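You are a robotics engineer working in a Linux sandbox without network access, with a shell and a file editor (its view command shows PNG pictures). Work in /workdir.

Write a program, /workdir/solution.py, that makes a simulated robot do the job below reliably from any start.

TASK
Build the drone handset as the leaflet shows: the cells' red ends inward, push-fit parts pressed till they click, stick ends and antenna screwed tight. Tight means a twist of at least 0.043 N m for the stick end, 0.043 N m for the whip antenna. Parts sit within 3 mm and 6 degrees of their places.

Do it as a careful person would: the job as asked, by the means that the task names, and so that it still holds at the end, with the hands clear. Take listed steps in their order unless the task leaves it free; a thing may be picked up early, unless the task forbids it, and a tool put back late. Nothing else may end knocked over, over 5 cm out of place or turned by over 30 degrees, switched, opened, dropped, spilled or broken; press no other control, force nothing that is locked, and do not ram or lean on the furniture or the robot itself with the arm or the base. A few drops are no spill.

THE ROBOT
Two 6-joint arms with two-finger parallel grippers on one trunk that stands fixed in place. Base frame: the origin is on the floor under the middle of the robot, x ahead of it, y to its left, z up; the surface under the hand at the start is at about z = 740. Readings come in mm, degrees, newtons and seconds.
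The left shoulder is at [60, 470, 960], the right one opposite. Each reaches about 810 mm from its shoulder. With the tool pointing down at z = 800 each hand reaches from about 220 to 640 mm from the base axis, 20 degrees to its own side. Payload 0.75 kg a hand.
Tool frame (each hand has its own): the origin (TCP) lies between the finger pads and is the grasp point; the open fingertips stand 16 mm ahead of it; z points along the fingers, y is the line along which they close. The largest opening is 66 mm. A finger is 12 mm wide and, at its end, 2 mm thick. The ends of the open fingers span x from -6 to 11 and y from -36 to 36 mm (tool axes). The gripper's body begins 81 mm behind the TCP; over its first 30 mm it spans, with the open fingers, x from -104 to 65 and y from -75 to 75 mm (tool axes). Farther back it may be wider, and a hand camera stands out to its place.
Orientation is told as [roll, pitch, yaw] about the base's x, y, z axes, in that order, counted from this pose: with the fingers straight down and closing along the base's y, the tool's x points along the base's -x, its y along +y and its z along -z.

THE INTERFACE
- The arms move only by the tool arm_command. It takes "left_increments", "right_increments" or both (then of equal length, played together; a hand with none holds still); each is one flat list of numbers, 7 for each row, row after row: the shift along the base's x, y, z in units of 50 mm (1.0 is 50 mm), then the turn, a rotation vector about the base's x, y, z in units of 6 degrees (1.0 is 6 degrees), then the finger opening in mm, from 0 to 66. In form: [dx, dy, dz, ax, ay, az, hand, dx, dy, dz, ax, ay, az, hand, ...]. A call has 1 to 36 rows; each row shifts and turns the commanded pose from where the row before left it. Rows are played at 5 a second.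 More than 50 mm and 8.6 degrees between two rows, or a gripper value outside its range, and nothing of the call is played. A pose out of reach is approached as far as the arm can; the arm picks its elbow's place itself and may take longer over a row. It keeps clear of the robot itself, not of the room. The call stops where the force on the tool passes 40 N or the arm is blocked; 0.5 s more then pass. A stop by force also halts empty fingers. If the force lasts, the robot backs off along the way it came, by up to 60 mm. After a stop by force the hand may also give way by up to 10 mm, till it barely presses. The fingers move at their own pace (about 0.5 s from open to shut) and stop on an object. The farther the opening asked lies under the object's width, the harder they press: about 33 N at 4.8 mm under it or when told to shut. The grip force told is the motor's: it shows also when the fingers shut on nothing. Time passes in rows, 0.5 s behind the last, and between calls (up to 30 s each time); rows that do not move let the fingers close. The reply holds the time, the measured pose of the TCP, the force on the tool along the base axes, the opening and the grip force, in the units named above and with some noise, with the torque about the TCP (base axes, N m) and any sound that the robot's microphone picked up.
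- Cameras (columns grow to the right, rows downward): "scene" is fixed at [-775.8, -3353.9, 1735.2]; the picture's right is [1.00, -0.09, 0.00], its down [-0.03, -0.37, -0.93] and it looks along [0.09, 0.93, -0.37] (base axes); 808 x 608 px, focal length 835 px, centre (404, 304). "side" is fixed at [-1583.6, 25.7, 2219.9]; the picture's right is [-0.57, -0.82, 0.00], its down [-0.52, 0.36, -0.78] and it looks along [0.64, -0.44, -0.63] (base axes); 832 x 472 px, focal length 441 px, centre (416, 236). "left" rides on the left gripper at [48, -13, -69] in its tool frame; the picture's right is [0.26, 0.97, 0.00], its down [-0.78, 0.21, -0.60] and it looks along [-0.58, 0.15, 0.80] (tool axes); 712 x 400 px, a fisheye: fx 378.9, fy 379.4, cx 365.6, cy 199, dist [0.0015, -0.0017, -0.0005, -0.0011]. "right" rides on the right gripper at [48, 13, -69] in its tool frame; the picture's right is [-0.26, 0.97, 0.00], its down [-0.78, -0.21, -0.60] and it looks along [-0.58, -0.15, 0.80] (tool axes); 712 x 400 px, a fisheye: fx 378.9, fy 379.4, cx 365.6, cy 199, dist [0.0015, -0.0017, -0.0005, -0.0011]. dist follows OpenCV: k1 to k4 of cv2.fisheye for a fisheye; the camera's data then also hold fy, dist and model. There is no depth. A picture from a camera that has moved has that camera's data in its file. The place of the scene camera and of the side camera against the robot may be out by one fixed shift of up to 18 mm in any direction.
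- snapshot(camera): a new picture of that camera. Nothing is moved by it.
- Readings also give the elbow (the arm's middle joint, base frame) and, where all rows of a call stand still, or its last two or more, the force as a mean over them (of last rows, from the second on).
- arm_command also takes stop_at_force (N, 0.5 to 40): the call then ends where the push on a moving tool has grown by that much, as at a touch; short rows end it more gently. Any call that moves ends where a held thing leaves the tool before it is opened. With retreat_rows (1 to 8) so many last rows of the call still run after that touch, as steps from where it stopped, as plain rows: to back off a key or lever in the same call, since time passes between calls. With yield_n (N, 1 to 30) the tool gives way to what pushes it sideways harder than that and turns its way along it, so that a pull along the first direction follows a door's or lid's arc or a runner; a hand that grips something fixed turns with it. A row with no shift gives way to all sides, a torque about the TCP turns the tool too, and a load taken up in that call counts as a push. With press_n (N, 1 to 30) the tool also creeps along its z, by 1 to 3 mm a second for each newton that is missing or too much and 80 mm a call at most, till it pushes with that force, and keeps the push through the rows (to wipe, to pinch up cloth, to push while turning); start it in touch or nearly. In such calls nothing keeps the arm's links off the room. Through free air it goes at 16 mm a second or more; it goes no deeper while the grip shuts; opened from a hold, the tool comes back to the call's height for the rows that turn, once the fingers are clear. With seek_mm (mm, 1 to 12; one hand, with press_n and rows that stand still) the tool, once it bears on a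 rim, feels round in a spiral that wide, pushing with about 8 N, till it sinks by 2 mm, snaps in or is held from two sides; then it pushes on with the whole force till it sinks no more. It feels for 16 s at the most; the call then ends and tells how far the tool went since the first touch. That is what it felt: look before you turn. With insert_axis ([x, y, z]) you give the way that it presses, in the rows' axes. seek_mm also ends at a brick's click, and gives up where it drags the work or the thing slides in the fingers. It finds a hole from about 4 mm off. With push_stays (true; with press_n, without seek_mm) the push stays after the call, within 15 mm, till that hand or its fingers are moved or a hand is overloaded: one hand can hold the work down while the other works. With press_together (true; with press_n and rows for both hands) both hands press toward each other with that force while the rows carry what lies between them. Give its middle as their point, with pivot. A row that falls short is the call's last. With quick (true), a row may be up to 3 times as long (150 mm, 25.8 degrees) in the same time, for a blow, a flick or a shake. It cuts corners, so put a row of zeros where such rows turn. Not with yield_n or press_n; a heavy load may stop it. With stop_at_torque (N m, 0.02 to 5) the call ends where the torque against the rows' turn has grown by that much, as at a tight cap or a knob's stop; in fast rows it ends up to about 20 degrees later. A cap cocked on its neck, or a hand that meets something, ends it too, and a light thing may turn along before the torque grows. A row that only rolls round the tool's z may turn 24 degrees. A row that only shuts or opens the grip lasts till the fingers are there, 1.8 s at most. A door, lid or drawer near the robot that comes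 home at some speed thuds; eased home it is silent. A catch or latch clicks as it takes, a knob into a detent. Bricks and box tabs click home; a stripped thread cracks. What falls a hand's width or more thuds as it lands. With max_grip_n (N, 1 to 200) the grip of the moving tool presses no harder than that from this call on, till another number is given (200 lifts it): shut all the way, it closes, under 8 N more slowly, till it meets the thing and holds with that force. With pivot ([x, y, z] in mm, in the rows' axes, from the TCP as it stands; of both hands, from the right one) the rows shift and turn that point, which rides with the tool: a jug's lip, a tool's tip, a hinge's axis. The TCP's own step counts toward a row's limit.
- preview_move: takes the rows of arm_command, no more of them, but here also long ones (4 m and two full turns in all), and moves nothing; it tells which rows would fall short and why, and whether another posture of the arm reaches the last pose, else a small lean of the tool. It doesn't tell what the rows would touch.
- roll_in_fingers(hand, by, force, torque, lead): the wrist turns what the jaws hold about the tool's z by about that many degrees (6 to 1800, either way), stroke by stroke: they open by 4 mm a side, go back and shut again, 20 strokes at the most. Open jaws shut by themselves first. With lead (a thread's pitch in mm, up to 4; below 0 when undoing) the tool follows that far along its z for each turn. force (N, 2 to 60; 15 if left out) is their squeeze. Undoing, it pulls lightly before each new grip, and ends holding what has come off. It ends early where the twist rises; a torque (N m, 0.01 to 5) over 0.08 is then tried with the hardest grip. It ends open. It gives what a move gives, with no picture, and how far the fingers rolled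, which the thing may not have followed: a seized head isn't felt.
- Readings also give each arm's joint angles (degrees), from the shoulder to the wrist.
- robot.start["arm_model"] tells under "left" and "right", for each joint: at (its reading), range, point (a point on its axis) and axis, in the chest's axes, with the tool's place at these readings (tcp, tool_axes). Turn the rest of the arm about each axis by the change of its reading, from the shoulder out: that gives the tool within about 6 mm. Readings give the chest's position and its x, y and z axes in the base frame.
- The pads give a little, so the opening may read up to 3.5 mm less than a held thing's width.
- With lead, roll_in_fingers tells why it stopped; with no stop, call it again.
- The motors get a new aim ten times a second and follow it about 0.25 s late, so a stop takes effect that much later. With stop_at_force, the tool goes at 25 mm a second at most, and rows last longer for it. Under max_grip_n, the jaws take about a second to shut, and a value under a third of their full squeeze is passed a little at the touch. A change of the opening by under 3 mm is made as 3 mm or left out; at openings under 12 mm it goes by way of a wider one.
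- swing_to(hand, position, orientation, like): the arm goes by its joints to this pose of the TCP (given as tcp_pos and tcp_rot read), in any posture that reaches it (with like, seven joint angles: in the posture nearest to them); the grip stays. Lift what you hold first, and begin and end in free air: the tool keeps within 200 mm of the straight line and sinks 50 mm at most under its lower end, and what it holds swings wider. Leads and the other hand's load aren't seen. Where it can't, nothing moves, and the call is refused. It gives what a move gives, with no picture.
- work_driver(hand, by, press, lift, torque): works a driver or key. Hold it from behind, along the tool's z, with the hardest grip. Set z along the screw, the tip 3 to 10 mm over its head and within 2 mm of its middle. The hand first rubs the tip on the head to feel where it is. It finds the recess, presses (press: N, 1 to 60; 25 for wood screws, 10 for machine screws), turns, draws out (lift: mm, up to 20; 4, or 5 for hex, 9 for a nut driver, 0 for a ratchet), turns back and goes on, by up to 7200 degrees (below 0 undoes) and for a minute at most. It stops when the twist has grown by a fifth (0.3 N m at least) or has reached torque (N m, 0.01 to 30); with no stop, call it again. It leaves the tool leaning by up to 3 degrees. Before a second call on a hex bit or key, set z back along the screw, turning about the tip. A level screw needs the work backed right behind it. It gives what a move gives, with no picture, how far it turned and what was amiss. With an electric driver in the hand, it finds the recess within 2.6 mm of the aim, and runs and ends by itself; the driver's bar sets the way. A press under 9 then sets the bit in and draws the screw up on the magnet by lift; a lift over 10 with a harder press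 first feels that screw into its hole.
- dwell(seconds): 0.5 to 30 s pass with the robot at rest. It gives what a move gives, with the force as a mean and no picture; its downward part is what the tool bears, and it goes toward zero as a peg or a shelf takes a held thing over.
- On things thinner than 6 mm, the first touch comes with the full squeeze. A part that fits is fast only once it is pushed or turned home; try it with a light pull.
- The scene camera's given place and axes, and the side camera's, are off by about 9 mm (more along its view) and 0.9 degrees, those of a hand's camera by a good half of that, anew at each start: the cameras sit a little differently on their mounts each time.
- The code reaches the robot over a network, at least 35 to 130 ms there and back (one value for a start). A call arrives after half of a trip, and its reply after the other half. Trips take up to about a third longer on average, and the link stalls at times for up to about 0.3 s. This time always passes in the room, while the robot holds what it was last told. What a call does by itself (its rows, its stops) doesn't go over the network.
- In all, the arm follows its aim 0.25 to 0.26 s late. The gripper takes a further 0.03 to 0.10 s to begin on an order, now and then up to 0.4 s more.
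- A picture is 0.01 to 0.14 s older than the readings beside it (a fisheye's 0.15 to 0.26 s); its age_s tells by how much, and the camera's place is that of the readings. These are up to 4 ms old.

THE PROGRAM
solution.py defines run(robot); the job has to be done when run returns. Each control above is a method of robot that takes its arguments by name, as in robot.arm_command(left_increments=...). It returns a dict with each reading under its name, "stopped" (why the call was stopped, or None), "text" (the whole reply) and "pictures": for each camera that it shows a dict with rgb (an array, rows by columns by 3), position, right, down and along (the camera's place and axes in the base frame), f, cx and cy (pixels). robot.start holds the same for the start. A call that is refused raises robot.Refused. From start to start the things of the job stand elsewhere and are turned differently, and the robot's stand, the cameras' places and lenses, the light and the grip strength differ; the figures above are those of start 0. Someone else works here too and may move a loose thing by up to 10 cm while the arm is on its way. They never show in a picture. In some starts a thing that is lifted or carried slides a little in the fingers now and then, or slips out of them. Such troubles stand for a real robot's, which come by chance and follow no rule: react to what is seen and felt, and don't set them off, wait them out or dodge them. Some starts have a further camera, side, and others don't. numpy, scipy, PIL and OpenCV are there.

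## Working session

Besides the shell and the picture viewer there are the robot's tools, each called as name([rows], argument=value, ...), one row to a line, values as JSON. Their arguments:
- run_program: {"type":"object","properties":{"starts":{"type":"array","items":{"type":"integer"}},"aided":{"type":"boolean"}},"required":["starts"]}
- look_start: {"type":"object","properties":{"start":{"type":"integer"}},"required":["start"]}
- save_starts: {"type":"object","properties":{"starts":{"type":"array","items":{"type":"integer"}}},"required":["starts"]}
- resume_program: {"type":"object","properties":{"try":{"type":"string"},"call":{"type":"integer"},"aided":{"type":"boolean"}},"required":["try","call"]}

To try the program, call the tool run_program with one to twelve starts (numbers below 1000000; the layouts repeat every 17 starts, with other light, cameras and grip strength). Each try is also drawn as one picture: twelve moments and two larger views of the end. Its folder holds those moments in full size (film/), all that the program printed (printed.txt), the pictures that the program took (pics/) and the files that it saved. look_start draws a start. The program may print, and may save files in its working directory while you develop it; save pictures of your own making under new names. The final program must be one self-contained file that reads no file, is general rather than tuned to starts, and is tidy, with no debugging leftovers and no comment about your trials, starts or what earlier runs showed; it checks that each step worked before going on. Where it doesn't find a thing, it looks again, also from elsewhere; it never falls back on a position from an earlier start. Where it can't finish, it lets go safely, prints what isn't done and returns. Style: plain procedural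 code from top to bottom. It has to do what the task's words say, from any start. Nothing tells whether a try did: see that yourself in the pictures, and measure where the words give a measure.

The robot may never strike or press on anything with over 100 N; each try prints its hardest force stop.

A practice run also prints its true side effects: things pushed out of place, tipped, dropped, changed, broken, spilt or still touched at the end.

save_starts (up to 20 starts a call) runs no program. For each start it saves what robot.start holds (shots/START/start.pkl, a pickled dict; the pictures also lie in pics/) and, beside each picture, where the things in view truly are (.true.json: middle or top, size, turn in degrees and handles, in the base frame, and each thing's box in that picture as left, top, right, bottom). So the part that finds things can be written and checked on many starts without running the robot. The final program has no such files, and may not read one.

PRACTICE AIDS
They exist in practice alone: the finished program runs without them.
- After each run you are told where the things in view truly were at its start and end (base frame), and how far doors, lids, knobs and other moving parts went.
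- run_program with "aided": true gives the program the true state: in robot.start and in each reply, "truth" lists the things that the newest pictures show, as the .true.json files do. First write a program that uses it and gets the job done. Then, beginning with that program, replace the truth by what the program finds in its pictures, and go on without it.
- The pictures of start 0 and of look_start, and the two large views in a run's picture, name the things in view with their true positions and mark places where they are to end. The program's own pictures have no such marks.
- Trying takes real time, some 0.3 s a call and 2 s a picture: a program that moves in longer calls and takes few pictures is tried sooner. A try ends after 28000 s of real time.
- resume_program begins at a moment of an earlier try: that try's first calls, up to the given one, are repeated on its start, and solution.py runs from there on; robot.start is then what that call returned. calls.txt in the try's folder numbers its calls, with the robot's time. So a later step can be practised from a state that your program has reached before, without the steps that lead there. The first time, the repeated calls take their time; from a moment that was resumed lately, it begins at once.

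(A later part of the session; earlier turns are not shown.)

```bash
cd /workdir && cat src/75_plan.py src/80_handle.py
```

```text
# ---------------------------------------------------------------- planning grips and places

# Play beside each open finger, the widening of the height map that goes with it, and its cost.
MARGINS = ((12, 4, 0), (7, 4, 2), (4.5, 2, 14), (3, 1, 32), (2, 0, 72), (1.2, 0, 142))
TIP_CLEARANCE = 2.0


def room(heights):
    """A height map at several widenings: 8 mm for the gripper's body, less for the fingers."""
    return {grow: widened(heights, grow) for grow in (0, 1, 2, 4, 8)}


def body_free(maps, poses):
    return headroom(maps[8], poses, BODY_POINTS) > 4


def play_for(maps, poses, width):
    """For each tool pose: the most play with which the open hand stands free, and its cost (infinite for none)."""
    play, cost, open_ = np.zeros(len(poses)), np.full(len(poses), np.inf), body_free(maps, poses)
    for margin, grow, price in MARGINS:
        index = np.nonzero(open_ & (cost == np.inf))[0]
        fingers = finger_points(min(width + 2 * margin, OPEN))
        index = index[headroom(maps[grow], poses[index], fingers) > max(0.3, margin / 8)]
        play[index], cost[index] = margin, price
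    return play, cost


def reach_cost(hand, poses):
    """Infinite for tool poses out of reach; growing toward the limits, and high where a step has failed before."""
    degrees, millimetres = leeway(hand, poses)
    cost = 1.5 * np.maximum(0, 14 - degrees) + 4 * np.maximum(0, 28 - millimetres)
    for change in (inv(pose) @ poses for failed, pose in world.failures if failed == hand):
        cost += 50 * ((norm(change[:, :3, 3], axis=1) < 25) & (np.trace(change, axis1=1, axis2=2) > 3.85))
    return np.where((degrees > 1.5) & (millimetres > 0), cost, np.inf)


def standoff(pose, distance=42):
    """Where the hand waits and looks before it goes to this pose."""
    return pose @ frame(-distance * Z)


def upright(part):
    return part.pose[2, 2] > 0.97 and (part.flat or part.kind == "antenna")


def fitting_grips(kind):
    """The grips from straight above, in the part's frame, with their holds."""
    spec = KINDS[kind]
    aside = 0 if kind in ("stick end", "antenna") else 2.5
    tool = frame(aside * X, TOOL_DOWN)
    return [(frame((*hold.point[:2], spec.tip + 15), (heading(hold.axis) + side) * Z) @ tool, hold)
            for hold in spec.holds if not hold.cost for side in (90, -90)]


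def seat_poses(seat):
    """The poses in the back shell that are all alike for the part of this seat."""
    return np.array([seat.pose @ frame(rotation=yaw * Z) for yaw in np.arange(0, 360, 360 / (KINDS[seat.kind].symmetry or 24))])


def seat_cost(goals, grip, width, maps):
    """How good a grip is for putting a part at each of these poses in the shell: play for the fingers and cost."""
    poses = world.shell @ goals @ grip
    play, cost = play_for(maps, poses, width - 4.5)
    return np.clip(play - 2.25, 0.5, 4.75), cost + reach_cost("left", poses) + reach_cost("left", frame(45 * Z) @ poses)


def within_reach(seat):
    """Whether the left hand can put a part into a seat as the handset lies now."""
    maps = room(height_map())
    return any(seat_cost(seat_poses(seat), grip, hold.width, maps)[1].min() < np.inf for grip, hold in fitting_grips(seat.kind))


def plan_fitting(part, seat):
    """The best grip of the left hand that takes a part as it stands right to its seat, or None."""
    if not upright(part):
        return None
    maps, goals, plans = room(height_map(part)), seat_poses(seat), []
    for grip, hold in fitting_grips(part.kind):
        poses = np.array([part.pose @ grip, standoff(part.pose @ grip)])
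        play, cost = play_for(maps, poses[:1], hold.width)
        cost = cost[0] + reach_cost("left", poses).sum() + 0.05 * abs(joints_for("left", poses[0])[5])
        if cost < np.inf:
            slack, costs = seat_cost(goals, grip, hold.width, maps)
            costs = costs + 0.15 * np.abs(joints_for("left", world.shell @ goals @ grip)[:, 5])
            k = costs.argmin()
            plans.append(Record(hand="left", grip=grip, hold=hold, width=hold.width, play=play[0], cost=cost + costs[k],
                                goal=goals[k], slack=slack[k]))
    return min((plan for plan in plans if plan.cost < np.inf), key=lambda plan: plan.cost, default=None)


def above_table(poses, width):
    """Tool poses raised, in the plane between the fingers, as far as the fingertips need; and how far that was."""
    low = (finger_points(min(width + 10, OPEN)) @ poses[:, 2, :3].T + poses[:, 2, 3]).min(0)
    climb = poses[:, 2, :3] * [1, 0, 1]
    shift = climb * (np.maximum(0, world.table + TIP_CLEARANCE - low) / (climb ** 2).sum(1))[:, None]
    raised = poses.copy()
    raised[:, :3, 3] += np.einsum("nij,nj->ni", poses[:, :3, :3], shift)
    return raised, shift


def carrying_grips(part, maps, offset):
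    """All grips, so far off the middle of a hold, by which either hand can take a part as it lies; the best first."""
    plans = []
    tilts = (-56, -49, -40, -30, -15, 0, 15, 30, 42)
    round_ = not KINDS[part.kind].symmetry and abs(part.pose[2, 2]) > 0.7
    for hold in KINDS[part.kind].holds:
        axis = part.pose[:3, :3] @ hold.axis
        if abs(axis[2]) > (0.6 if KINDS[part.kind].symmetry or hold.cost or round_ else 0.1):
            continue
        for skew in (0, -15, 15, -30, 30, -42, 42) if 5 < hold.width < 40 and not round_ else (0,):
            width = (hold.width + 14 * abs(np.sin(np.radians(skew)))) / np.cos(np.radians(skew))
            ways = np.array(list(itertools.product((90, -90), (0,) if round_ else (0, -12, 12, -24, 24), tilts)))
            poses = np.tile(np.eye(4), (len(ways), 1, 1))
            poses[:, :3, :3] = (turn((heading(axis) + skew + ways[:, :1]) * Z) @ TOOL_DOWN
                                @ turn(ways[:, 1:2] * X) @ turn(ways[:, 2:] * Y))
            poses[:, :3, 3] = apply(part.pose, hold.point) + poses[:, :3, :3] @ (offset - [3.5, 0, 10])
            poses, shift = above_table(poses, width)
            costs = (1.3 * abs(skew) + 120 * (skew / 30) ** 2) * (2 if hold.axis is Z else 1)
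            costs = costs + hold.cost + np.abs(ways[:, 1:]) @ [2, 0.15] + 8 * (ways[:, 2] > 0)
            costs = np.where((shift[:, 2] + offset[2] > -5) & (np.abs(shift[:, 0] + offset[0]) < 5.5), costs, np.inf)
            for hand in HANDS:
                total = costs + reach_cost(hand, poses) + reach_cost(hand, standoff(poses))
                index = np.nonzero(total < np.inf)[0]
                index = index[body_free(maps, standoff(poses[index]))]
                play, cost = play_for(maps, poses[index], width)
                cost += np.maximum(play_for(maps, standoff(poses[index], 20), width)[1] - 100, 0)
                plans += [Record(hand=hand, grip=inv(part.pose) @ poses[k], hold=hold, width=width, play=own,
                                 cost=total[k] + extra)
                          for k, own, extra in zip(index, play, cost) if extra < np.inf]
    return sorted(plans, key=lambda plan: plan.cost)


def squared(grip, hold):
    """What a grip becomes when the closing fingers turn the part square between them."""
    axis = hold.axis * np.sign(hold.axis @ grip[:3, 1])
    rotation = unit(np.cross(grip[:3, 1], axis)) * angle(grip[:3, 1], axis)
    grip = frame(hold.point, rotation) @ frame(-hold.point) @ grip
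    return shifted(grip, axis * (axis @ (hold.point - grip[:3, 3])))


def raising_grip(kind, up):
    """The slanting grip, in the part's frame, that stands it up again when this side of it points up."""
    return frame(KINDS[kind].middle, np.array([Z, np.cross(-up, Z), -up]).T) @ frame(rotation=-49 * Y) @ frame((-6, 0, -12))


def work_left(kind, poses):
    """A measure of the handling that a part would still need at each of these poses before it can be fitted."""
    middles = poses[:, :3, :3] @ KINDS[kind].middle + poses[:, :3, 3]
    distance = norm((middles - shoulder("left"))[:, :2], axis=1)
    if poses[0, 2, 2] < -0.9:
        return 450 + 0.3 * distance
    if poses[0, 2, 2] > 0.9:
        ready = np.min([reach_cost("left", standoff(poses @ grip)) for grip, _ in fitting_grips(kind)[:2]], axis=0)
        return np.minimum(ready + 0.15 * np.maximum(0, distance - 480), 150 + 0.3 * distance)
    grips = poses @ raising_grip(kind, poses[0, 2, :3])
    return np.minimum(150 + reach_cost("left", grips) + reach_cost("left", standoff(grips)), 300 + 0.3 * distance)


def plan_place(part, hand, grip, width, maps, spots):
    """The best place for a part that is held by this grip: its pose there and the cost, or None."""
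    up = upper_side(part.pose)
    ups = [up] + ([Z] if up[2] == 0 else [X, -X, Y, -Y] if up[2] < 0 else [])
    spots = spots[norm(spots[:, :2] - shoulder(hand)[:2], axis=1) < 740]
    choices = []
    for up in ups:
        resting = laid_down(part.kind, part.pose, up)
        resting = frame(-apply(resting, KINDS[part.kind].middle) * [1, 1, 0]) @ resting
        tool, fall = above_table((resting @ grip)[None], width)
        if norm(fall) > 14 or headroom(np.zeros(MAP_SIZE), tool, BODY_POINTS)[0] < 4:
            continue
        held = inv(resting) @ tool[0]
        poses = np.tile([frame(rotation=yaw * Z) @ resting for yaw in range(0, 360, 15)], (len(spots), 1, 1))
        poses[:, :2, 3] += np.repeat(spots[:, :2], 24, 0)
        costs = reach_cost(hand, poses @ held) + np.repeat(spots[:, 2], 24) + 25 * max(0, norm(fall) - 4)
        poses, costs = poses[costs < np.inf], costs[costs < np.inf]
        if not len(poses):
            continue
        costs += work_left(part.kind, poses) + reach_cost(hand, standoff(poses @ held, 35))
        costs += 0.04 * norm(poses[:, :2, 3] - part.pose[:2, 3], axis=1)
        costs += 0.04 * np.abs(joints_for(hand, poses @ held)[:, 3:]).sum(1)
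        order = np.argsort(costs)[:min(3000, np.isfinite(costs).sum())]
        for first in range(0, len(order), 150):
            index = order[first:first + 150]
            free = headroom(maps[8], poses[index], some_points(part.kind)) > -0.5
            for coming in [held] + ([raising_grip(part.kind, up)] if up[2] == 0 else []):
                tools = poses[index] @ coming
                free &= body_free(maps, tools) & body_free(maps, standoff(tools, 20)) & body_free(maps, standoff(tools))
                free &= headroom(maps[4], frame(2 * Z) @ tools, finger_points(min(width + 12, OPEN))) > 0
            if free.any():
                choices.append((poses[index[free][0]], costs[index[free][0]]))
                break
    return min(choices, key=lambda choice: choice[1], default=None)


def free_spots(part, heights):
    """Places on the table with room for a part, each as x, y and the cost of its neighbours being near."""
    distance = cv2.distanceTransform((heights < 3).astype(np.uint8), cv2.DIST_L2, 5)
    extent = np.abs(MODELS[part.kind].points - KINDS[part.kind].middle)[:, :2].max(0)
    step = 25 if part.kind == "front shell" else 16
    spots = np.array(list(itertools.product(range(300, 690, step), range(-200, 620, step))))
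    around = height_at(distance, spots)
    cost = 2.5 * np.maximum(0, (0 if part.kind == "front shell" else extent.max()) + 30 - around)
    for earlier in part.places:
        cost += 200 * (norm(spots - earlier[:2], axis=1) < 50)
    return np.c_[spots, cost][around > (extent.min() * 0.6 if part.kind == "front shell" else extent.min() + 14)]


def table_map(part):
    """The height map for putting a part down, with the ground that is to stay clear filled in."""
    heights = height_map(part)
    heights[:268 - MAP_ORIGIN[0]] = 5
    for pose in world.reserved:
        stamp(heights, [box(0, 0, 200, 156, 0, 5, GREY)], pose)
    return heights


def plan_carrying(part):
    """The grip from which a part can be put down so that least is left to do, or None."""
    heights, round_part = table_map(part), room(height_map(part))
    maps, spots, best, seen = room(heights), free_spots(part, heights), None, set()
    for offset in (0 * Z, -2.5 * Z, 3 * X, -3 * X, -4.5 * Z, 3 * X - 3 * Z, -3 * X - 3 * Z):
        if best and best.own_cost < 130:
            break
        for plan in carrying_grips(part, round_part, offset):
            plan.own_cost = plan.cost + 12 * norm(offset)
            kind_of_grip = (plan.hand, *np.round(7 * plan.grip[2, :3]), round(7 * (part.pose @ plan.grip)[2, 0]), *offset)
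            if best and plan.own_cost > best.cost:
                break
            if kind_of_grip not in seen:
                seen.add(kind_of_grip)
                place = plan_place(part, plan.hand, squared(plan.grip, plan.hold), plan.hold.width, maps, spots)
                if place and (not best or plan.own_cost + place[1] < best.cost):
                    best = Record(**{**vars(plan), "cost": plan.own_cost + place[1]}, place=place[0])
    return best


def plan_dragging(part):
    """How shut fingertips, set on top of a part, can slide it to more open ground; or None."""
    heights, middle, points = table_map(part), middle_of(part), some_points(part.kind)
    around, wide = cv2.distanceTransform((heights < 3).astype(np.uint8), cv2.DIST_L2, 5), widened(heights, 4)
    top = np.r_[middle[:2], world.table + height_at(height_map(), middle)]
    plans = []
    slants = [(0, 0), (0, -15), (0, -30), (0, -42), (-15, -49), (15, -49), (-15, -56), (15, -56)]
    for hand, (yaw, tilt), degrees, length in itertools.product(HANDS, slants, range(0, 360, 15), (35, 55, 75)):
        shift, facing = turn(degrees * Z) @ X * length, turn((heading(top - shoulder(hand)) + yaw) * Z)
        touch = frame(top, facing @ TOOL_DOWN @ turn(tilt * Y)) @ frame((-7, 0, -15))
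        way = np.array([frame(share * shift) for share in np.linspace(0, 1, 8)])
        cost = reach_cost(hand, np.array([standoff(touch), touch, way[-1] @ touch])).sum() + 0.3 * (length - tilt)
        passed = np.concatenate([standoff(touch)[None], standoff(touch, 20)[None], way @ touch])
        if cost < np.inf and headroom(wide, passed, np.vstack([BODY_POINTS, finger_points(0)])).min() > 0:
            end = middle + shift
            cost += 100 * (headroom(heights, way[2:] @ part.pose, points) < -2).sum() + 0.5 * norm(end - shoulder(hand))
            cost -= 3 * min(35, height_at(around, end))
            plans.append(Record(hand=hand, grip=inv(part.pose) @ touch, shift=shift, cost=cost))
    return min(plans, key=lambda plan: plan.cost, default=None)


def cheapest(planner, parts):
    """The part for which the planner has the best plan, or None."""
    plans = [(plan.cost, k) for k, plan in enumerate(map(planner, parts)) if plan]
    return parts[min(plans)[1]] if plans else None


# ---------------------------------------------------------------- taking and putting down

def look_closely(hand, part):
    """Takes the pose of a part anew from a picture made just before it is gripped."""
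    view = take_view(hand)
    camera, spec = camera_pose(view), KINDS[part.kind]
    standing_round = not spec.symmetry and abs(part.pose[2, 2]) > 0.7
    if part.flat or upright(part):
        prior = spread((0.7, 0.7, 0.1 if standing_round else 10), (8, 8, 1), part.pose)
    else:
        prior = spread(8, (6, 6, 3), part.pose)
    others = scenery(middle_of(part), 120, part)

    def best_fit(turns, span):
        return search(view, MODELS[part.kind], [inv(camera) @ turned(part, yaw) for yaw in turns], span, prior, 2.5,
                      2 + len(turns) // 4, (8, 4, 2.5), others=others)

    turns = [0] if standing_round else [0, -9, 9, 180] if part.kind == "main board" else [0, -9, 9]
    found, skin = max((best_fit([yaw], 9) for yaw in turns), key=lambda found: found.score), surface(part.kind)
    if found.score < 0.36 and part.flat:
        turns = yaws(part.kind, upper_side(part.pose))
        found = max(found, best_fit(turns - np.median(turns), 13), key=lambda found: found.score)
    colours = support(skin, [evidence(view, skin.colours, others)], (camera @ found.in_camera)[None])[0]
    debug("close", part, view, found, float(colours), untwist(inv(part.pose) @ camera @ found.in_camera))
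    if min(found.score + colours, 1.5 * found.score) < 0.45 - 0.12 * min(times_missed(part.kind, part.pose), 2):
        raise Trouble("the %s is not where it was" % part.kind)
    part.pose = camera @ found.in_camera @ right_way_round(part.kind, [(view, found.in_camera)])
    if part.flat:
        part.pose = laid_down(part.kind, part.pose, upper_side(part.pose))


def fit_held(view, part, firm, **scene):
    """Takes the pose of a held part anew; `firm` is the prior for one that has not slid in the fingers."""
    mount, model = arms[view.hand].mount, MODELS[part.kind]
    held = inv(mount) @ part.in_hand
    found = fit(view, model, held, firm, (7, 4, 2.5), **scene)
    starts = [inv(mount) @ shifted(part.in_hand, shift) for shift in (-3 * Z, 0 * Z, 3 * Z, 7 * Z, 4 * X, -4 * X)]
    slid = [fit(view, model, start, spread((1, 5, 2), (2, 0.5, 2), part.in_hand), (7, 4, 2.5), **scene) for start in starts]
    debug("lengths", None, float(found.length), float(found.score), [round(float(each.score), 2) for each in slid])
    found = max([found] + slid, key=lambda each: each.score + (each is found) * (0.13 + 3 / (found.length + 5)))
    if found.score > 0.3:
        part.in_hand = mount @ found.in_camera
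    return found


def approach(part, planner):
    """Brings a hand near a part as the planner chooses, and looks closely, till plan and part agree; gives the plan."""
    for _ in range(3):
        plan, before = planner(part), part.pose
        if not plan:
            raise NoGrip("there is no way to grip the %s" % part.kind)
        travel(plan.hand, standoff(part.pose @ plan.grip), OPEN)
        look_closely(plan.hand, part)
        change = untwist(inv(before) @ part.pose)
        if norm(change[:3]) < 12 and norm(apply(before, KINDS[part.kind].middle) - middle_of(part)) < 7:
            return plan
    raise Trouble("the %s was not seen twice in the same place" % part.kind)


def pick(part, planner):
    """Grips a part in the way that the planner chooses and lifts it; gives the plan."""
    plan = approach(part, planner)
    hand, arm = plan.hand, arms[plan.hand]
    goal = above_table((part.pose @ plan.grip)[None], plan.width)[0][0]
    near = standoff(goal, 13)
    move(hand, near, gap=plan.width + 2 * plan.play, speed=15)
    settle(hand, near, (min(1.5, 0.3 * plan.play), 3))
    move(hand, goal, speed=7, pause=1)
    settle(hand, goal, (2.5, 1.2), tries=2)
    if norm((tool_pose(hand) - goal)[:3, 3]) > 5:
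        raise Trouble("the fingers did not get round the %s" % part.kind)
    move(hand, gap=0, pause=3)
    debug("gripped", None, untwist(inv(goal) @ tool_pose(hand)), arm.gap, plan.width)
    if not max(1, plan.hold.width - 4) < arm.gap < plan.width + 4:
        move(hand, gap=plan.width + 2 * plan.play, pause=3)
        raise Trouble("the fingers did not close on the %s" % part.kind)
    grip = inv(part.pose) @ tool_pose(hand)
    part.in_hand = inv(squared(grip, plan.hold) if arm.gap < plan.hold.width + 1.5 else grip)
    arm.holding = part
    if not move(hand, lifted(hand, tool_pose(hand), 30), speed=12):
        raise Trouble("the %s could not be lifted" % part.kind)
    view = take_view(hand)
    before = part.in_hand  # debug
    found = fit_held(view, part, spread((0.7, 0.7, 2), (1.5, 0.5, 0.6), part.in_hand))
    debug("hand", part, view, found, untwist(part.in_hand @ inv(before)))
    if found.score > 0.4 and abs(part.pose[2, 2]) < 0.7:
        part.in_hand = part.in_hand @ right_way_round(part.kind, [(view, found.in_camera)])
    return plan


def press(hand, forces, rows, clicks=np.inf):
    """Pushes down with each of these forces till the tool sinks no more or the count of clicks is passed; then rests."""
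    for force in forces:
        for _ in range(4):
            height = tool_pose(hand)[2, 3]
            send(hand, [[0] * 6 + [arms[hand].opening]] * rows, press_n=force, insert_axis=[0.0, 0.0, -1.0])
            debug("pressed", None, force, world.clicks - clicks, height - tool_pose(hand)[2, 3])
            if world.clicks > clicks or height - tool_pose(hand)[2, 3] < 2.5:
                break
        if world.clicks > clicks:
            break
    anchor(hand)


def sway(hand, force, reach, degrees):
    """Pushes down lightly while the tool goes to and fro in all level directions and about its axis."""
    phase = np.linspace(0, 2 * np.pi, 34)
    path = np.c_[reach / 50 * np.sin(np.outer(phase, (2, 3))), np.zeros((len(phase), 3)), degrees / 6 * np.sin(4 * phase)]
    send(hand, [[*step, arms[hand].opening] for step in np.diff(path, axis=0)], press_n=force, insert_axis=[0.0, 0.0, -1.0])
    anchor(hand)


def release(hand):
    """Takes what a hand held to stay where it is now."""
    part, arms[hand].holding = arms[hand].holding, None
    part.pose = tool_pose(hand) @ part.in_hand


def let_go(hand, gap):
    """Opens the fingers this far and draws them off."""
    move(hand, gap=gap, max_grip_n=200)
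    away = standoff(tool_pose(hand), 32)
    move(hand, away if reachable(hand, away) else lifted(hand, tool_pose(hand), 32), speed=12, pause=0)


def put_down(hand):
    """Sets the held part on the table where least is left to do with it."""
    arm = arms[hand]
    part = arm.holding
    part.pose = tool_pose(hand) @ part.in_hand
    heights = table_map(part)
    place = plan_place(part, hand, inv(part.in_hand), arm.gap, room(heights), free_spots(part, heights))
    if not place:
        raise Trouble("there is no room for the %s" % part.kind)
    goal = above_table((frame(2 * Z) @ place[0] @ inv(part.in_hand))[None], arm.gap)[0][0]
    travel(hand, shifted(goal, 12 * Z))
    move(hand, goal, speed=8, pause=0)
    press(hand, [3], 4)
    debug("placed", None, untwist(inv(place[0]) @ tool_pose(hand) @ part.in_hand))
    too_high = tool_pose(hand)[2, 3] > goal[2, 3] + 5
    release(hand)
    let_go(hand, arm.gap + 13)
    if too_high:
        raise Trouble("the %s came down on something" % part.kind)
    part.pose = laid_down(part.kind, part.pose, upper_side(place[0]))
    part.flat = True
    part.places.append(middle_of(part))


def carry(part):
    """Brings a part a step nearer to being ready for fitting."""
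    put_down(pick(part, plan_carrying).hand)


def drag(part):
    """Slides a part that no hand can grip to more open ground, and looks where it has got to."""
    plan = approach(part, plan_dragging)
    hand, near = plan.hand, frame(5 * Z) @ part.pose @ plan.grip
    move(hand, standoff(near, 20), gap=0, speed=15)
    move(hand, near, speed=8)
    settle(hand, near, (1.5, 2.5))
    press(hand, [4], 4)
    start = tool_pose(hand)
    send(hand, [[*plan.shift / 20 / 50, 0, 0, 0, 0]] * 23, press_n=4, insert_axis=[0.0, 0.0, -1.0])
    anchor(hand)
    part.pose = shifted(part.pose, (tool_pose(hand) - start)[:3, 3] * [1, 1, 0])
    move(hand, lifted(hand, tool_pose(hand), 35), speed=12)
    recover(part)
```

```bash
cd /workdir && cat src/82_fit.py src/85_shell.py src/25_parts.py
```

```text
# ---------------------------------------------------------------- fitting

TIGHT = 0.055


def handset_solids():
    fitted = [part for part in world.parts if part.seat is not None]
    return SOLIDS["back shell"] + [solid for part in fitted for solid in moved(SOLIDS[part.kind], part.seat)]


def sight_handset(view, spans=(5, 18)):
    """Takes the pose of the handset from a view of the left hand, searching wider and wider; gives the fit or None."""
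    arm, camera, model = arms["left"], camera_pose(view), make_model(handset_solids(), 2)
    hidden = ~view.free
    if arm.holding:
        hidden = hidden | silhouette(SOLIDS[arm.holding.kind], inv(arm.mount) @ arm.holding.in_hand, 3)
    for span in spans:
        turns = sorted(np.arange(-(span // 5), span // 5 + 1) * 3, key=abs)[:25]
        found = search(view, model, [inv(camera) @ world.shell @ frame(rotation=yaw * Z) for yaw in turns], span,
                       spread((0.7, 0.7, 2), (4, 4, 1.5)), 3 + span / 40, 1 + span // 8, (10, 6, 4, 2.5), hidden=hidden)
        debug("handset", None, span, found.score, found.length, untwist(inv(world.shell) @ camera @ found.in_camera))
        if found.score > (0.3 if span == spans[-1] else 0.4) and found.length > 100:
            world.shell = camera @ found.in_camera
            return found
    return None


def locate_handset():
    """Looks at the handset from above, if need be from farther off and from other sides, and takes its pose anew."""
    target = world.shell[:3, 3] + 10 * Z
    for nearest, swing, spans in ((230, 0, (18,)), (330, 0, (60,)), (330, 35, (120,)), (330, -35, (120,))):
        poses = [looking("left", target, distance, heading(target - shoulder("left")) + swing, 62 - less)
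                 for less in (0, 12) for distance in range(nearest, 420, 20)]
        for pose in [pose for pose in poses if reachable("left", pose, 3)][:1]:
            travel("left", pose, None if arms["left"].holding else OPEN)
            if sight_handset(take_view("left"), spans):
                world.shell = levelled(world.shell)
                return
    raise Trouble("the handset was not found")


def look_at_work():
    """Takes the poses of the handset and of the part in the left hand from one picture; tells whether it could."""
    arm, view = arms["left"], take_view("left")
    part = arm.holding
    before = part.in_hand  # debug
    if part.kind != "front shell" and not sight_handset(view):
        return False
    others = moved(handset_solids(), world.shell)
    seen = fit_held(view, part, spread((0.3, 0.3, 1), (0.8, 0.3, 0.3), part.in_hand), others=others)
    debug("work", part, view, seen, untwist(part.in_hand @ inv(before)))
    return True


def misfit(goal):
    """The pose of the held part, as rotation vector and shift, against its goal in the back shell."""
    return untwist(inv(world.shell @ goal) @ tool_pose("left") @ arms["left"].holding.in_hand)


def line_up(seat, goal):
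    """Brings the held part over its seat, turned as it has to be; gives the force that a free descent reads."""
    part = arms["left"].holding
    tallest = max(solid.starts[:, 2].max() for solid in handset_solids())
    hover = goal @ frame(seat.hover * Z)
    high = goal @ frame(max(seat.hover + 10, tallest + 6 - goal[2, 3]) * Z)
    for _ in range(3):
        travel("left", world.shell @ high @ inv(part.in_hand))
        if look_at_work():
            break
        locate_handset()
    else:
        raise Trouble("the handset was not recognised")
    if not reachable("left", world.shell @ goal @ inv(part.in_hand)):
        raise Trouble("the place of the %s is out of reach" % part.kind)
    if norm(misfit(high)[3:5]) > 4:
        move("left", world.shell @ high @ inv(part.in_hand), speed=8, pause=0)
    move("left", world.shell @ hover @ inv(part.in_hand), speed=8)
    free_force = arms["left"].force[2]
    size = norm(MODELS[part.kind].points[:, :2], axis=1).max() if KINDS[part.kind].symmetry else 1
    look_at_work()
    for _ in range(3):
        error = misfit(hover)
        debug("hover", None, error)
        if abs(error[2]) < max(0.25, np.degrees(0.25 / size)) and norm(error[:2]) < 1.5:
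            break
        move("left", world.shell @ hover @ inv(part.in_hand), speed=8)
    return free_force


def toward(goal, offset=(0, 0)):
    """The level shift that would bring the held part this far beside its goal."""
    return (world.shell @ goal)[:3, :3] @ np.r_[offset - misfit(goal)[3:5], 0]


def feel_stud(seat, goal):
    """Sets the held part down beside the middle of its stud; gives the goal as the height that was felt corrects it.

    The pictures tell least along the line of sight, so that is where the error is taken to lie.
    """
    arm = arms["left"]
    move("left", world.shell @ goal @ frame((seat.rim + 2) * Z) @ inv(arm.holding.in_hand) @ frame(3.5 * Y), speed=8)
    press("left", [4], 4)
    look_at_work()
    sight = goal[:3, 3] - (inv(world.shell) @ tool_pose("left") @ arm.mount)[:3, 3]
    debug("felt", None, misfit(goal), seat.rim)
    return shifted(goal, sight / sight[2] * np.clip(misfit(goal)[5] - seat.rim, -3, 7))


def enter(seat, goal, free_force):
    """Lowers the held part into its seat; each time it lands on the rim it is lifted, shifted and lowered again."""
    arm, clicks, landings = arms["left"], world.clicks, []
    part = arm.holding
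    for _ in range(5):
        error = misfit(goal)
        if error[5] < seat.rim + 4.5 and norm(error[3:5]) < 1.5:
            break
        nudge("left", toward(goal) - np.clip(error[5] - seat.rim - 3, -2, 4) * Z, part.in_hand[:3, 3])
    for _ in range(40):
        error, point = misfit(goal), part.in_hand[:3, 3]
        gap, load = error[5] - seat.rim, arm.force[2] - free_force
        debug("enter", None, error, round(gap, 1), round(load, 1), len(landings))
        if gap < -min(2.2, 0.5 * seat.rim) or world.clicks > clicks or (landings and gap < min(min(landings), 1.5) - 2.2):
            return True
        if len(landings) > 14:
            break
        if load > (2 if gap < 2 else 4):
            landings.append(gap)
            if len(landings) % 3 == 2 and gap < 1 and part.kind in ("switch", "knob"):
                press("left", [12], 4, clicks)
                continue
            if len(landings) == 3 and min(landings) > 2 and part.kind != "front shell":
                sight = apply(part.in_hand, KINDS[part.kind].middle) - arm.mount[:3, 3]
                part.in_hand = shifted(part.in_hand, sight * min(landings) / sight[2])
                landings = [0.0] * 3
                debug("slid", None, gap)
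            look_at_work()
            offset = circle(137.5 * len(landings))[0] * np.clip(0.2 * (len(landings) - 2), 0, 1.6)
            went = hop("left", 0.8 * toward(goal, offset) + np.clip((load - 4) / 3, -1, 2.5) * Z, 0, point, 2)
        elif gap > 1 and not landings:
            went = hop("left", 0.8 * toward(goal) - (gap + 1) * Z, 0, point, 0.5 * (gap > 2))
        else:
            went = hop("left", -1.6 * Z, 0, point, 0)
        if not went:
            break
    return False


def grip_anew(plan):
    """Lets the held part settle level in its seat, and takes it again as was planned."""
    arm, pose = arms["left"], world.shell @ plan.goal @ frame(misfit(plan.goal)[3:])
    move("left", gap=arm.gap + 2 * plan.slack + 2.2)
    move("left", shifted(pose @ plan.grip, 5 * Z), shifted(pose @ plan.grip, Z), speed=8)
    move("left", gap=0, pause=3)
    arm.holding.in_hand = inv(squared(inv(pose) @ tool_pose("left"), plan.hold))


def press_home(seat, plan, goal, clicks):
    """Presses the held part down till it clicks or lies in its seat, working it to and fro if need be."""
    for effort in range(3):
        if world.clicks > clicks:
            break
        if effort == 2 and seat.kind in ("display", "radio module", "fan", "front shell"):
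            grip_anew(plan)
        elif effort or seat.kind == "front shell":
            sway("left", 3, 3 if seat.kind == "front shell" else 1.5, 2)
        press("left", (6, 13, 19, 23, 27, 29)[:4 + effort] if seat.joint == "clicks" else [6], 6, clicks)
        error = misfit(goal)
        debug("home", None, effort, world.clicks - clicks, error)
        if seat.joint != "clicks" and norm(error[3:5]) < 4.5 and error[5] < (2.2 if seat.joint == "lies" else seat.rim - 2):
            return True
    return seat.joint == "clicks" and world.clicks > clicks


def insert(seat, plan, clicks):
    """Brings the held part into its seat, or onto the start of its thread; tells whether it got there."""
    free_force = line_up(seat, plan.goal)
    goal = feel_stud(seat, plan.goal) if seat.joint == "screws" else plan.goal
    return enter(seat, goal, free_force) and press_home(seat, plan, goal, clicks)


def screw_tight(seat):
    """Turns the part between the fingers down its thread, the last of the way in short strokes with a firm grip.

    Tells whether the twist rose far enough above that of the running thread.
    """
    arm, spec = arms["left"], KINDS[seat.kind]
    width, grip = spec.holds[0].width, seat.pose @ frame((spec.tip + 15) * Z, TOOL_DOWN)
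    anchor("left", joints_for("left", shifted(tool_pose("left"), -2 * Z)))
    done, running, tightening, misses = 135 - arm.joints[5], [], [], 0
    roll("left", 135)
    while misses < 4 and done < seat.thread + 900:
        stroke = np.clip(seat.thread - 100 - done, 40, 270)
        move("left", gap=width + 12, max_grip_n=8 if stroke > 40 else 28)
        if misses:
            sight_handset(take_view("left"), (5,))
        anchor("left", np.r_[joints_for("left", world.shell @ grip)[:5], arm.aim[5]])
        roll("left", -stroke / 2)
        move("left", gap=0, pause=7)
        for to in np.linspace(-stroke / 2, stroke / 2, max(4, int(stroke / 38) + 1))[1:]:
            if abs(arm.gap - width) > 3.5:
                break
            done += to - arm.aim[5]
            roll("left", to)
            (running if stroke > 40 else tightening).append(arm.twist)
        misses = misses + 1 if abs(arm.gap - width) > 3.5 else 0
        debug("stroke", None, round(done), arm.gap, misses, float(np.mean(running[-7:])), tightening[-3:])
        if len(tightening) > 8 and done > seat.thread + 90 and np.mean(tightening[-9:]) > np.median(running) + TIGHT:
            return True
    return False


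def in_place(part):
    """Whether a picture, or in doubt a search from several sides, shows a part in its seat."""
    move("left", gap=OPEN)
    view = take_view("left")
    sight_handset(view)
    part.pose = world.shell @ part.seat
    others = scenery(middle_of(part), 120, part)
    found = fit(view, MODELS[part.kind], inv(camera_pose(view)) @ part.pose, spread(2, (1, 1, 2)), (7, 4, 2.5), others=others)
    debug("done", part, view, found, untwist(inv(part.pose) @ camera_pose(view) @ found.in_camera))
    if found.score > 0.5:
        return True
    found = find_stray(part, look_about(middle_of(part)))
    return found.merit > 0.4 and same_pose(part.kind, found.pose, part.pose, 4, 7)


def fit_part(part, seat):
    """Takes a part, puts it into its seat, drives it home and checks that it is there."""
    if part.kind == "front shell":
        plan = plan_fitting(part, seat)
        travel("left", world.shell @ plan.goal @ frame(seat.hover * Z + 5 * Z) @ plan.grip, OPEN)
        if not sight_handset(take_view("left")):
            locate_handset()
    plan, clicks = pick(part, lambda part: plan_fitting(part, seat)), world.clicks
    debug("held", None, part, seat, plan)
    if not any(insert(seat, plan, clicks) for _ in range(1 if part.kind == "front shell" else 3)):
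        raise Trouble("the %s did not go into its place" % part.kind)
    arms["left"].holding, part.seat = None, plan.goal
    felt = seat.joint == "clicks" or seat.joint == "screws" and any(screw_tight(seat) for _ in range(2))
    let_go("left", plan.hold.width + 12 if seat.joint == "screws" else arms["left"].gap + 2 * plan.slack + 2.2)
    if not felt and not in_place(part):
        part.seat = None
        raise Trouble("the %s is not in its place" % part.kind)
    if not felt and seat.joint == "screws":
        world.doubts.append("a %s was not felt to be tight" % part.kind)
    world.shell = levelled(world.shell)


# ---------------------------------------------------------------- bringing the back shell within reach

def shell_way(shift):
    """Poses of the back shell along a straight shift over the table."""
    return [shifted(world.shell, share * shift) for share in np.linspace(0, 1, int(norm(shift) / 15) + 2)]


def in_the_way(shift):
    """The parts that the back shell, or the fingers that draw it, would meet on this shift."""
    if norm(shift) < 1:
        return []
    frames = inv(np.array(shell_way(shift)))
    return [part for part in loose()
            if (np.abs(placed(frames @ part.pose, some_points(part.kind))[..., :2]) < [102, 77]).all(2).any()]


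def plan_shell():
    """The shift of the back shell that brings all seats under the left hand and leaves least to clear away."""
    outline_points = np.array([(x, y, 0) for x in range(-95, 96, 10) for y in range(-72, 73, 12)], float)
    choices = []
    for shift in np.array(list(itertools.product(range(-150, 31, 10), range(-20, 301, 10), [0]))):
        place = world.shell[:3, 3] + shift
        distance = norm((place - shoulder("left"))[:2])
        if 380 < distance < 490 and place[0] > 365:
            cost = max(0, distance - 445) + 0.3 * max(0, 250 - place[1]) + 0.1 * norm(shift) + 20 * (norm(shift) > 0)
            cost += sum(130 if part.kind == "front shell" else 60 for part in in_the_way(shift))
            cost += 1000 * (headroom(world.clutter, np.array(shell_way(shift)[1:]), outline_points).min() < -6)
            choices.append((cost, shift))
    return min(choices, key=lambda choice: choice[0], default=(0, 0 * Z))[1]


def draw_shell(shift):
    """Takes the handset by its wall, or by the front shell's handle, and slides it over the table."""
    maps, gap = room(height_map()), 18
    grips = [frame((x, y, 24), yaw * Z) @ frame(rotation=TOOL_DOWN) @ frame(rotation=tilt * Y) @ frame(-4 * X)
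             for x, y, yaws in ((-90.45, 0, (90, -90)), (90.45, 0, (90, -90)), (0, -68.65, (0, 180)))
             for yaw in yaws for tilt in (0, -15, -30)]
    for part in world.parts:
        if part.kind == "front shell" and part.seat is not None:
            grips, gap = [part.seat @ grip for grip, _ in fitting_grips(part.kind)], 38
    costs = [reach_cost("left", np.array([standoff(tool), tool, shifted(tool, shift)])).sum()
             + 0.5 * angle(tool[:3, 2], -Z) - 10 * unit(shift) @ unit((tool - world.shell)[:3, 3])
             + 100 * (headroom(maps[2], tool[None], finger_points(gap))[0] < 0) for tool in world.shell @ np.array(grips)]
    grip = grips[np.argmin(costs)]
    travel("left", standoff(world.shell @ grip), gap)
    move("left", standoff(world.shell @ grip, 14), speed=15)
    settle("left", standoff(world.shell @ grip, 14), (1.5, 3))
    move("left", world.shell @ grip, speed=8)
    move("left", gap=0, pause=3)
    held = inv(tool_pose("left")) @ world.shell
    move("left", *[pose @ inv(held) for pose in shell_way(shift)[1:]], speed=17)
    world.shell = tool_pose("left") @ held
    move("left", gap=gap, pause=2)
    move("left", lifted("left", tool_pose("left"), 35), speed=15, pause=0)


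def bring_shell():
    """Clears the way for the back shell and draws it to where the left hand reaches all of it."""
    shift = plan_shell()
    if norm(shift) > 0:
        world.reserved = shell_way(shift)
        for part in in_the_way(shift):
            attempt(carry, part)
        world.reserved = []
        locate_handset()
        draw_shell(shift)
    locate_handset()


# ---------------------------------------------------------------- the kinds of parts and their seats

def describe(hue, area, symmetry, middle, widths, tip, ups=(Z,), spare=()):
    """A kind of part.

    hue, area: the colour patch that gives it away; symmetry: how often it repeats round its z (0 for round);
    middle: where it is gripped; widths: its width there along x and y; tip: how high over its foot the fingers end
    when it is fitted; ups: the directions that may point up when it lies on the table; spare: further holds, each as
    point, closing direction and width, that will do for carrying it.
    """
    axes = [(turn(degrees * Z) @ X, widths[0]) for degrees in range(0, 180, 15)] if not symmetry else zip((X, Y), widths)
    holds = [Record(point=np.array(middle, float), axis=axis, width=width, cost=0) for axis, width in axes if width]
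    holds += [Record(point=np.array(point, float), axis=axis, width=width, cost=45 if axis is Z or width < 5 else 25)
              for point, axis, width in spare]
    return Record(hue=hue, area=area, symmetry=symmetry, middle=holds[0].point, holds=holds, tip=tip, ups=ups)


KINDS = {
    "front shell": describe("white", 17000, 1, (0, 24, 26), (14.4, 24), 21.5),
    "gimbal": describe("dark", 2600, 4, (0, 0, 16), (45.8, 45.8), 11,
                       spare=[((0, 0, 42), turn(degrees * Z) @ X, 4.4) for degrees in range(0, 180, 30)]),
    "main board": describe("green", 2800, 1, (0, 0, 7), (43.9, None), 3),
    "display": describe("blue", 600, 2, (0, 0, 12), (38, 26.1), 6),
    "radio module": describe("grey", 650, 2, (0, 0, 6), (28, 24), 5.3),
    "fan": describe("dark", 550, 4, (0, 0, 5), (22.6, 22.6), 2.5),
    "cell": describe("green", 950, 1, (0, 0, 9), (None, 17.6), 4, spare=[((x, 0, 9), Y, 17.6) for x in (-16, 16)]),
    "speaker": describe("dark", 420, 0, (0, 0, 6), (26, 26), 5),
    "switch": describe("yellow", 400, 4, (0, 0, 15), (13.7, 13.7), 11.5, (X, Z),
                       [((0, 0, z), axis, width) for z, width in ((6, 13.7), (33, 6.2)) for axis in (X, Y)]
                       + [((0, 0, 23.7), Z, 47.5)]),
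    "knob": describe("blue", 330, 0, (0, 0, 8), (17, 17), 4, (Z, X)),
    "stick end": describe("red", 280, 0, (0, 0, 10), (12.8, 12.8), 7, (X, Z), [((0, 0, 10), Z, 19.9)]),
    "antenna": describe("dark", 450, 0, (0, 0, 30), (10.9, 10.9), 32, (Z, X)),
}
BORED = {"stick end": (19.9, 4.6), "knob": (14.3, 6.2)}


def seat(kind, x, y, z, rim, joint="lies", yaw=0, hover=None, thread=0):
    """A place in the back shell.

    rim: how far above it the part has to find its way in; joint: whether it lies, clicks or screws there; hover: how
    far above it the part is lined up; thread: about how far the part turns till it is tight.
    """
    return Record(kind=kind, pose=frame((x, y, z), yaw * Z), rim=rim, joint=joint, hover=hover or rim + 5, thread=thread)


SEATS = ([seat("main board", 0, 6, FLOOR, 7.6),
          seat("display", 0, -10, FLOOR + 8.1, 3.3, "clicks"),
          seat("radio module", 0, 24.8, FLOOR + 8.1, 3.3, "clicks"),
          seat("fan", 0, 24.8, FLOOR + 18.1, 3.6, "clicks"),
          seat("cell", 53, -48, 11, 14, yaw=180), seat("cell", -53, -48, 11, 14),
          seat("speaker", 0, -50, FLOOR, 4)]
         + [seat("switch", x, 52, FLOOR, 8.7, "clicks") for x in (74, 49, -49, -74)]
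         + [seat("gimbal", x, 3, FLOOR, 6.9) for x in (55, -55)]
         + [seat("front shell", 0, 0, 18.1, 9.5, "clicks", hover=22)]
         + [seat("knob", x, 54, 36, 9.1, "clicks") for x in (24, -24)]
         + [seat("stick end", x, 3, FLOOR + 37, 9.5, "screws", thread=2160) for x in (55, -55)]
         + [seat("antenna", 0, 57, 38.8, 6.8, "screws", thread=1260)])


def middle_of(part):
    return apply(part.pose, KINDS[part.kind].middle)


def upper_side(pose):
    """The axis of a part, in its own frame, that points up most nearly."""
    return max(np.vstack([np.eye(3), -np.eye(3)]), key=lambda axis: pose[2, :3] @ axis)


def laid_down(kind, pose, up):
    """This pose of a part, turned about its middle till `up` points up, and let down onto the table."""
    now = pose[:3, :3] @ up
    axis = np.cross(now, Z)
    rotation = turn(unit(axis if norm(axis) > 1e-6 else X) * angle(now, Z)) @ pose[:3, :3]
    place = apply(pose, KINDS[kind].middle) - rotation @ KINDS[kind].middle
    return frame((*place[:2], world.table - (MODELS[kind].points @ up).min()), rotation)


def levelled(pose):
    """The pose that stands flat on the table at this one's place and heading."""
    return frame((*pose[:2, 3], world.table), heading(pose[:, 0]) * Z)


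def turned(part, degrees):
    """The part's pose turned about the plumb line through its middle."""
    return frame(middle_of(part), degrees * Z) @ frame(-middle_of(part)) @ part.pose
```

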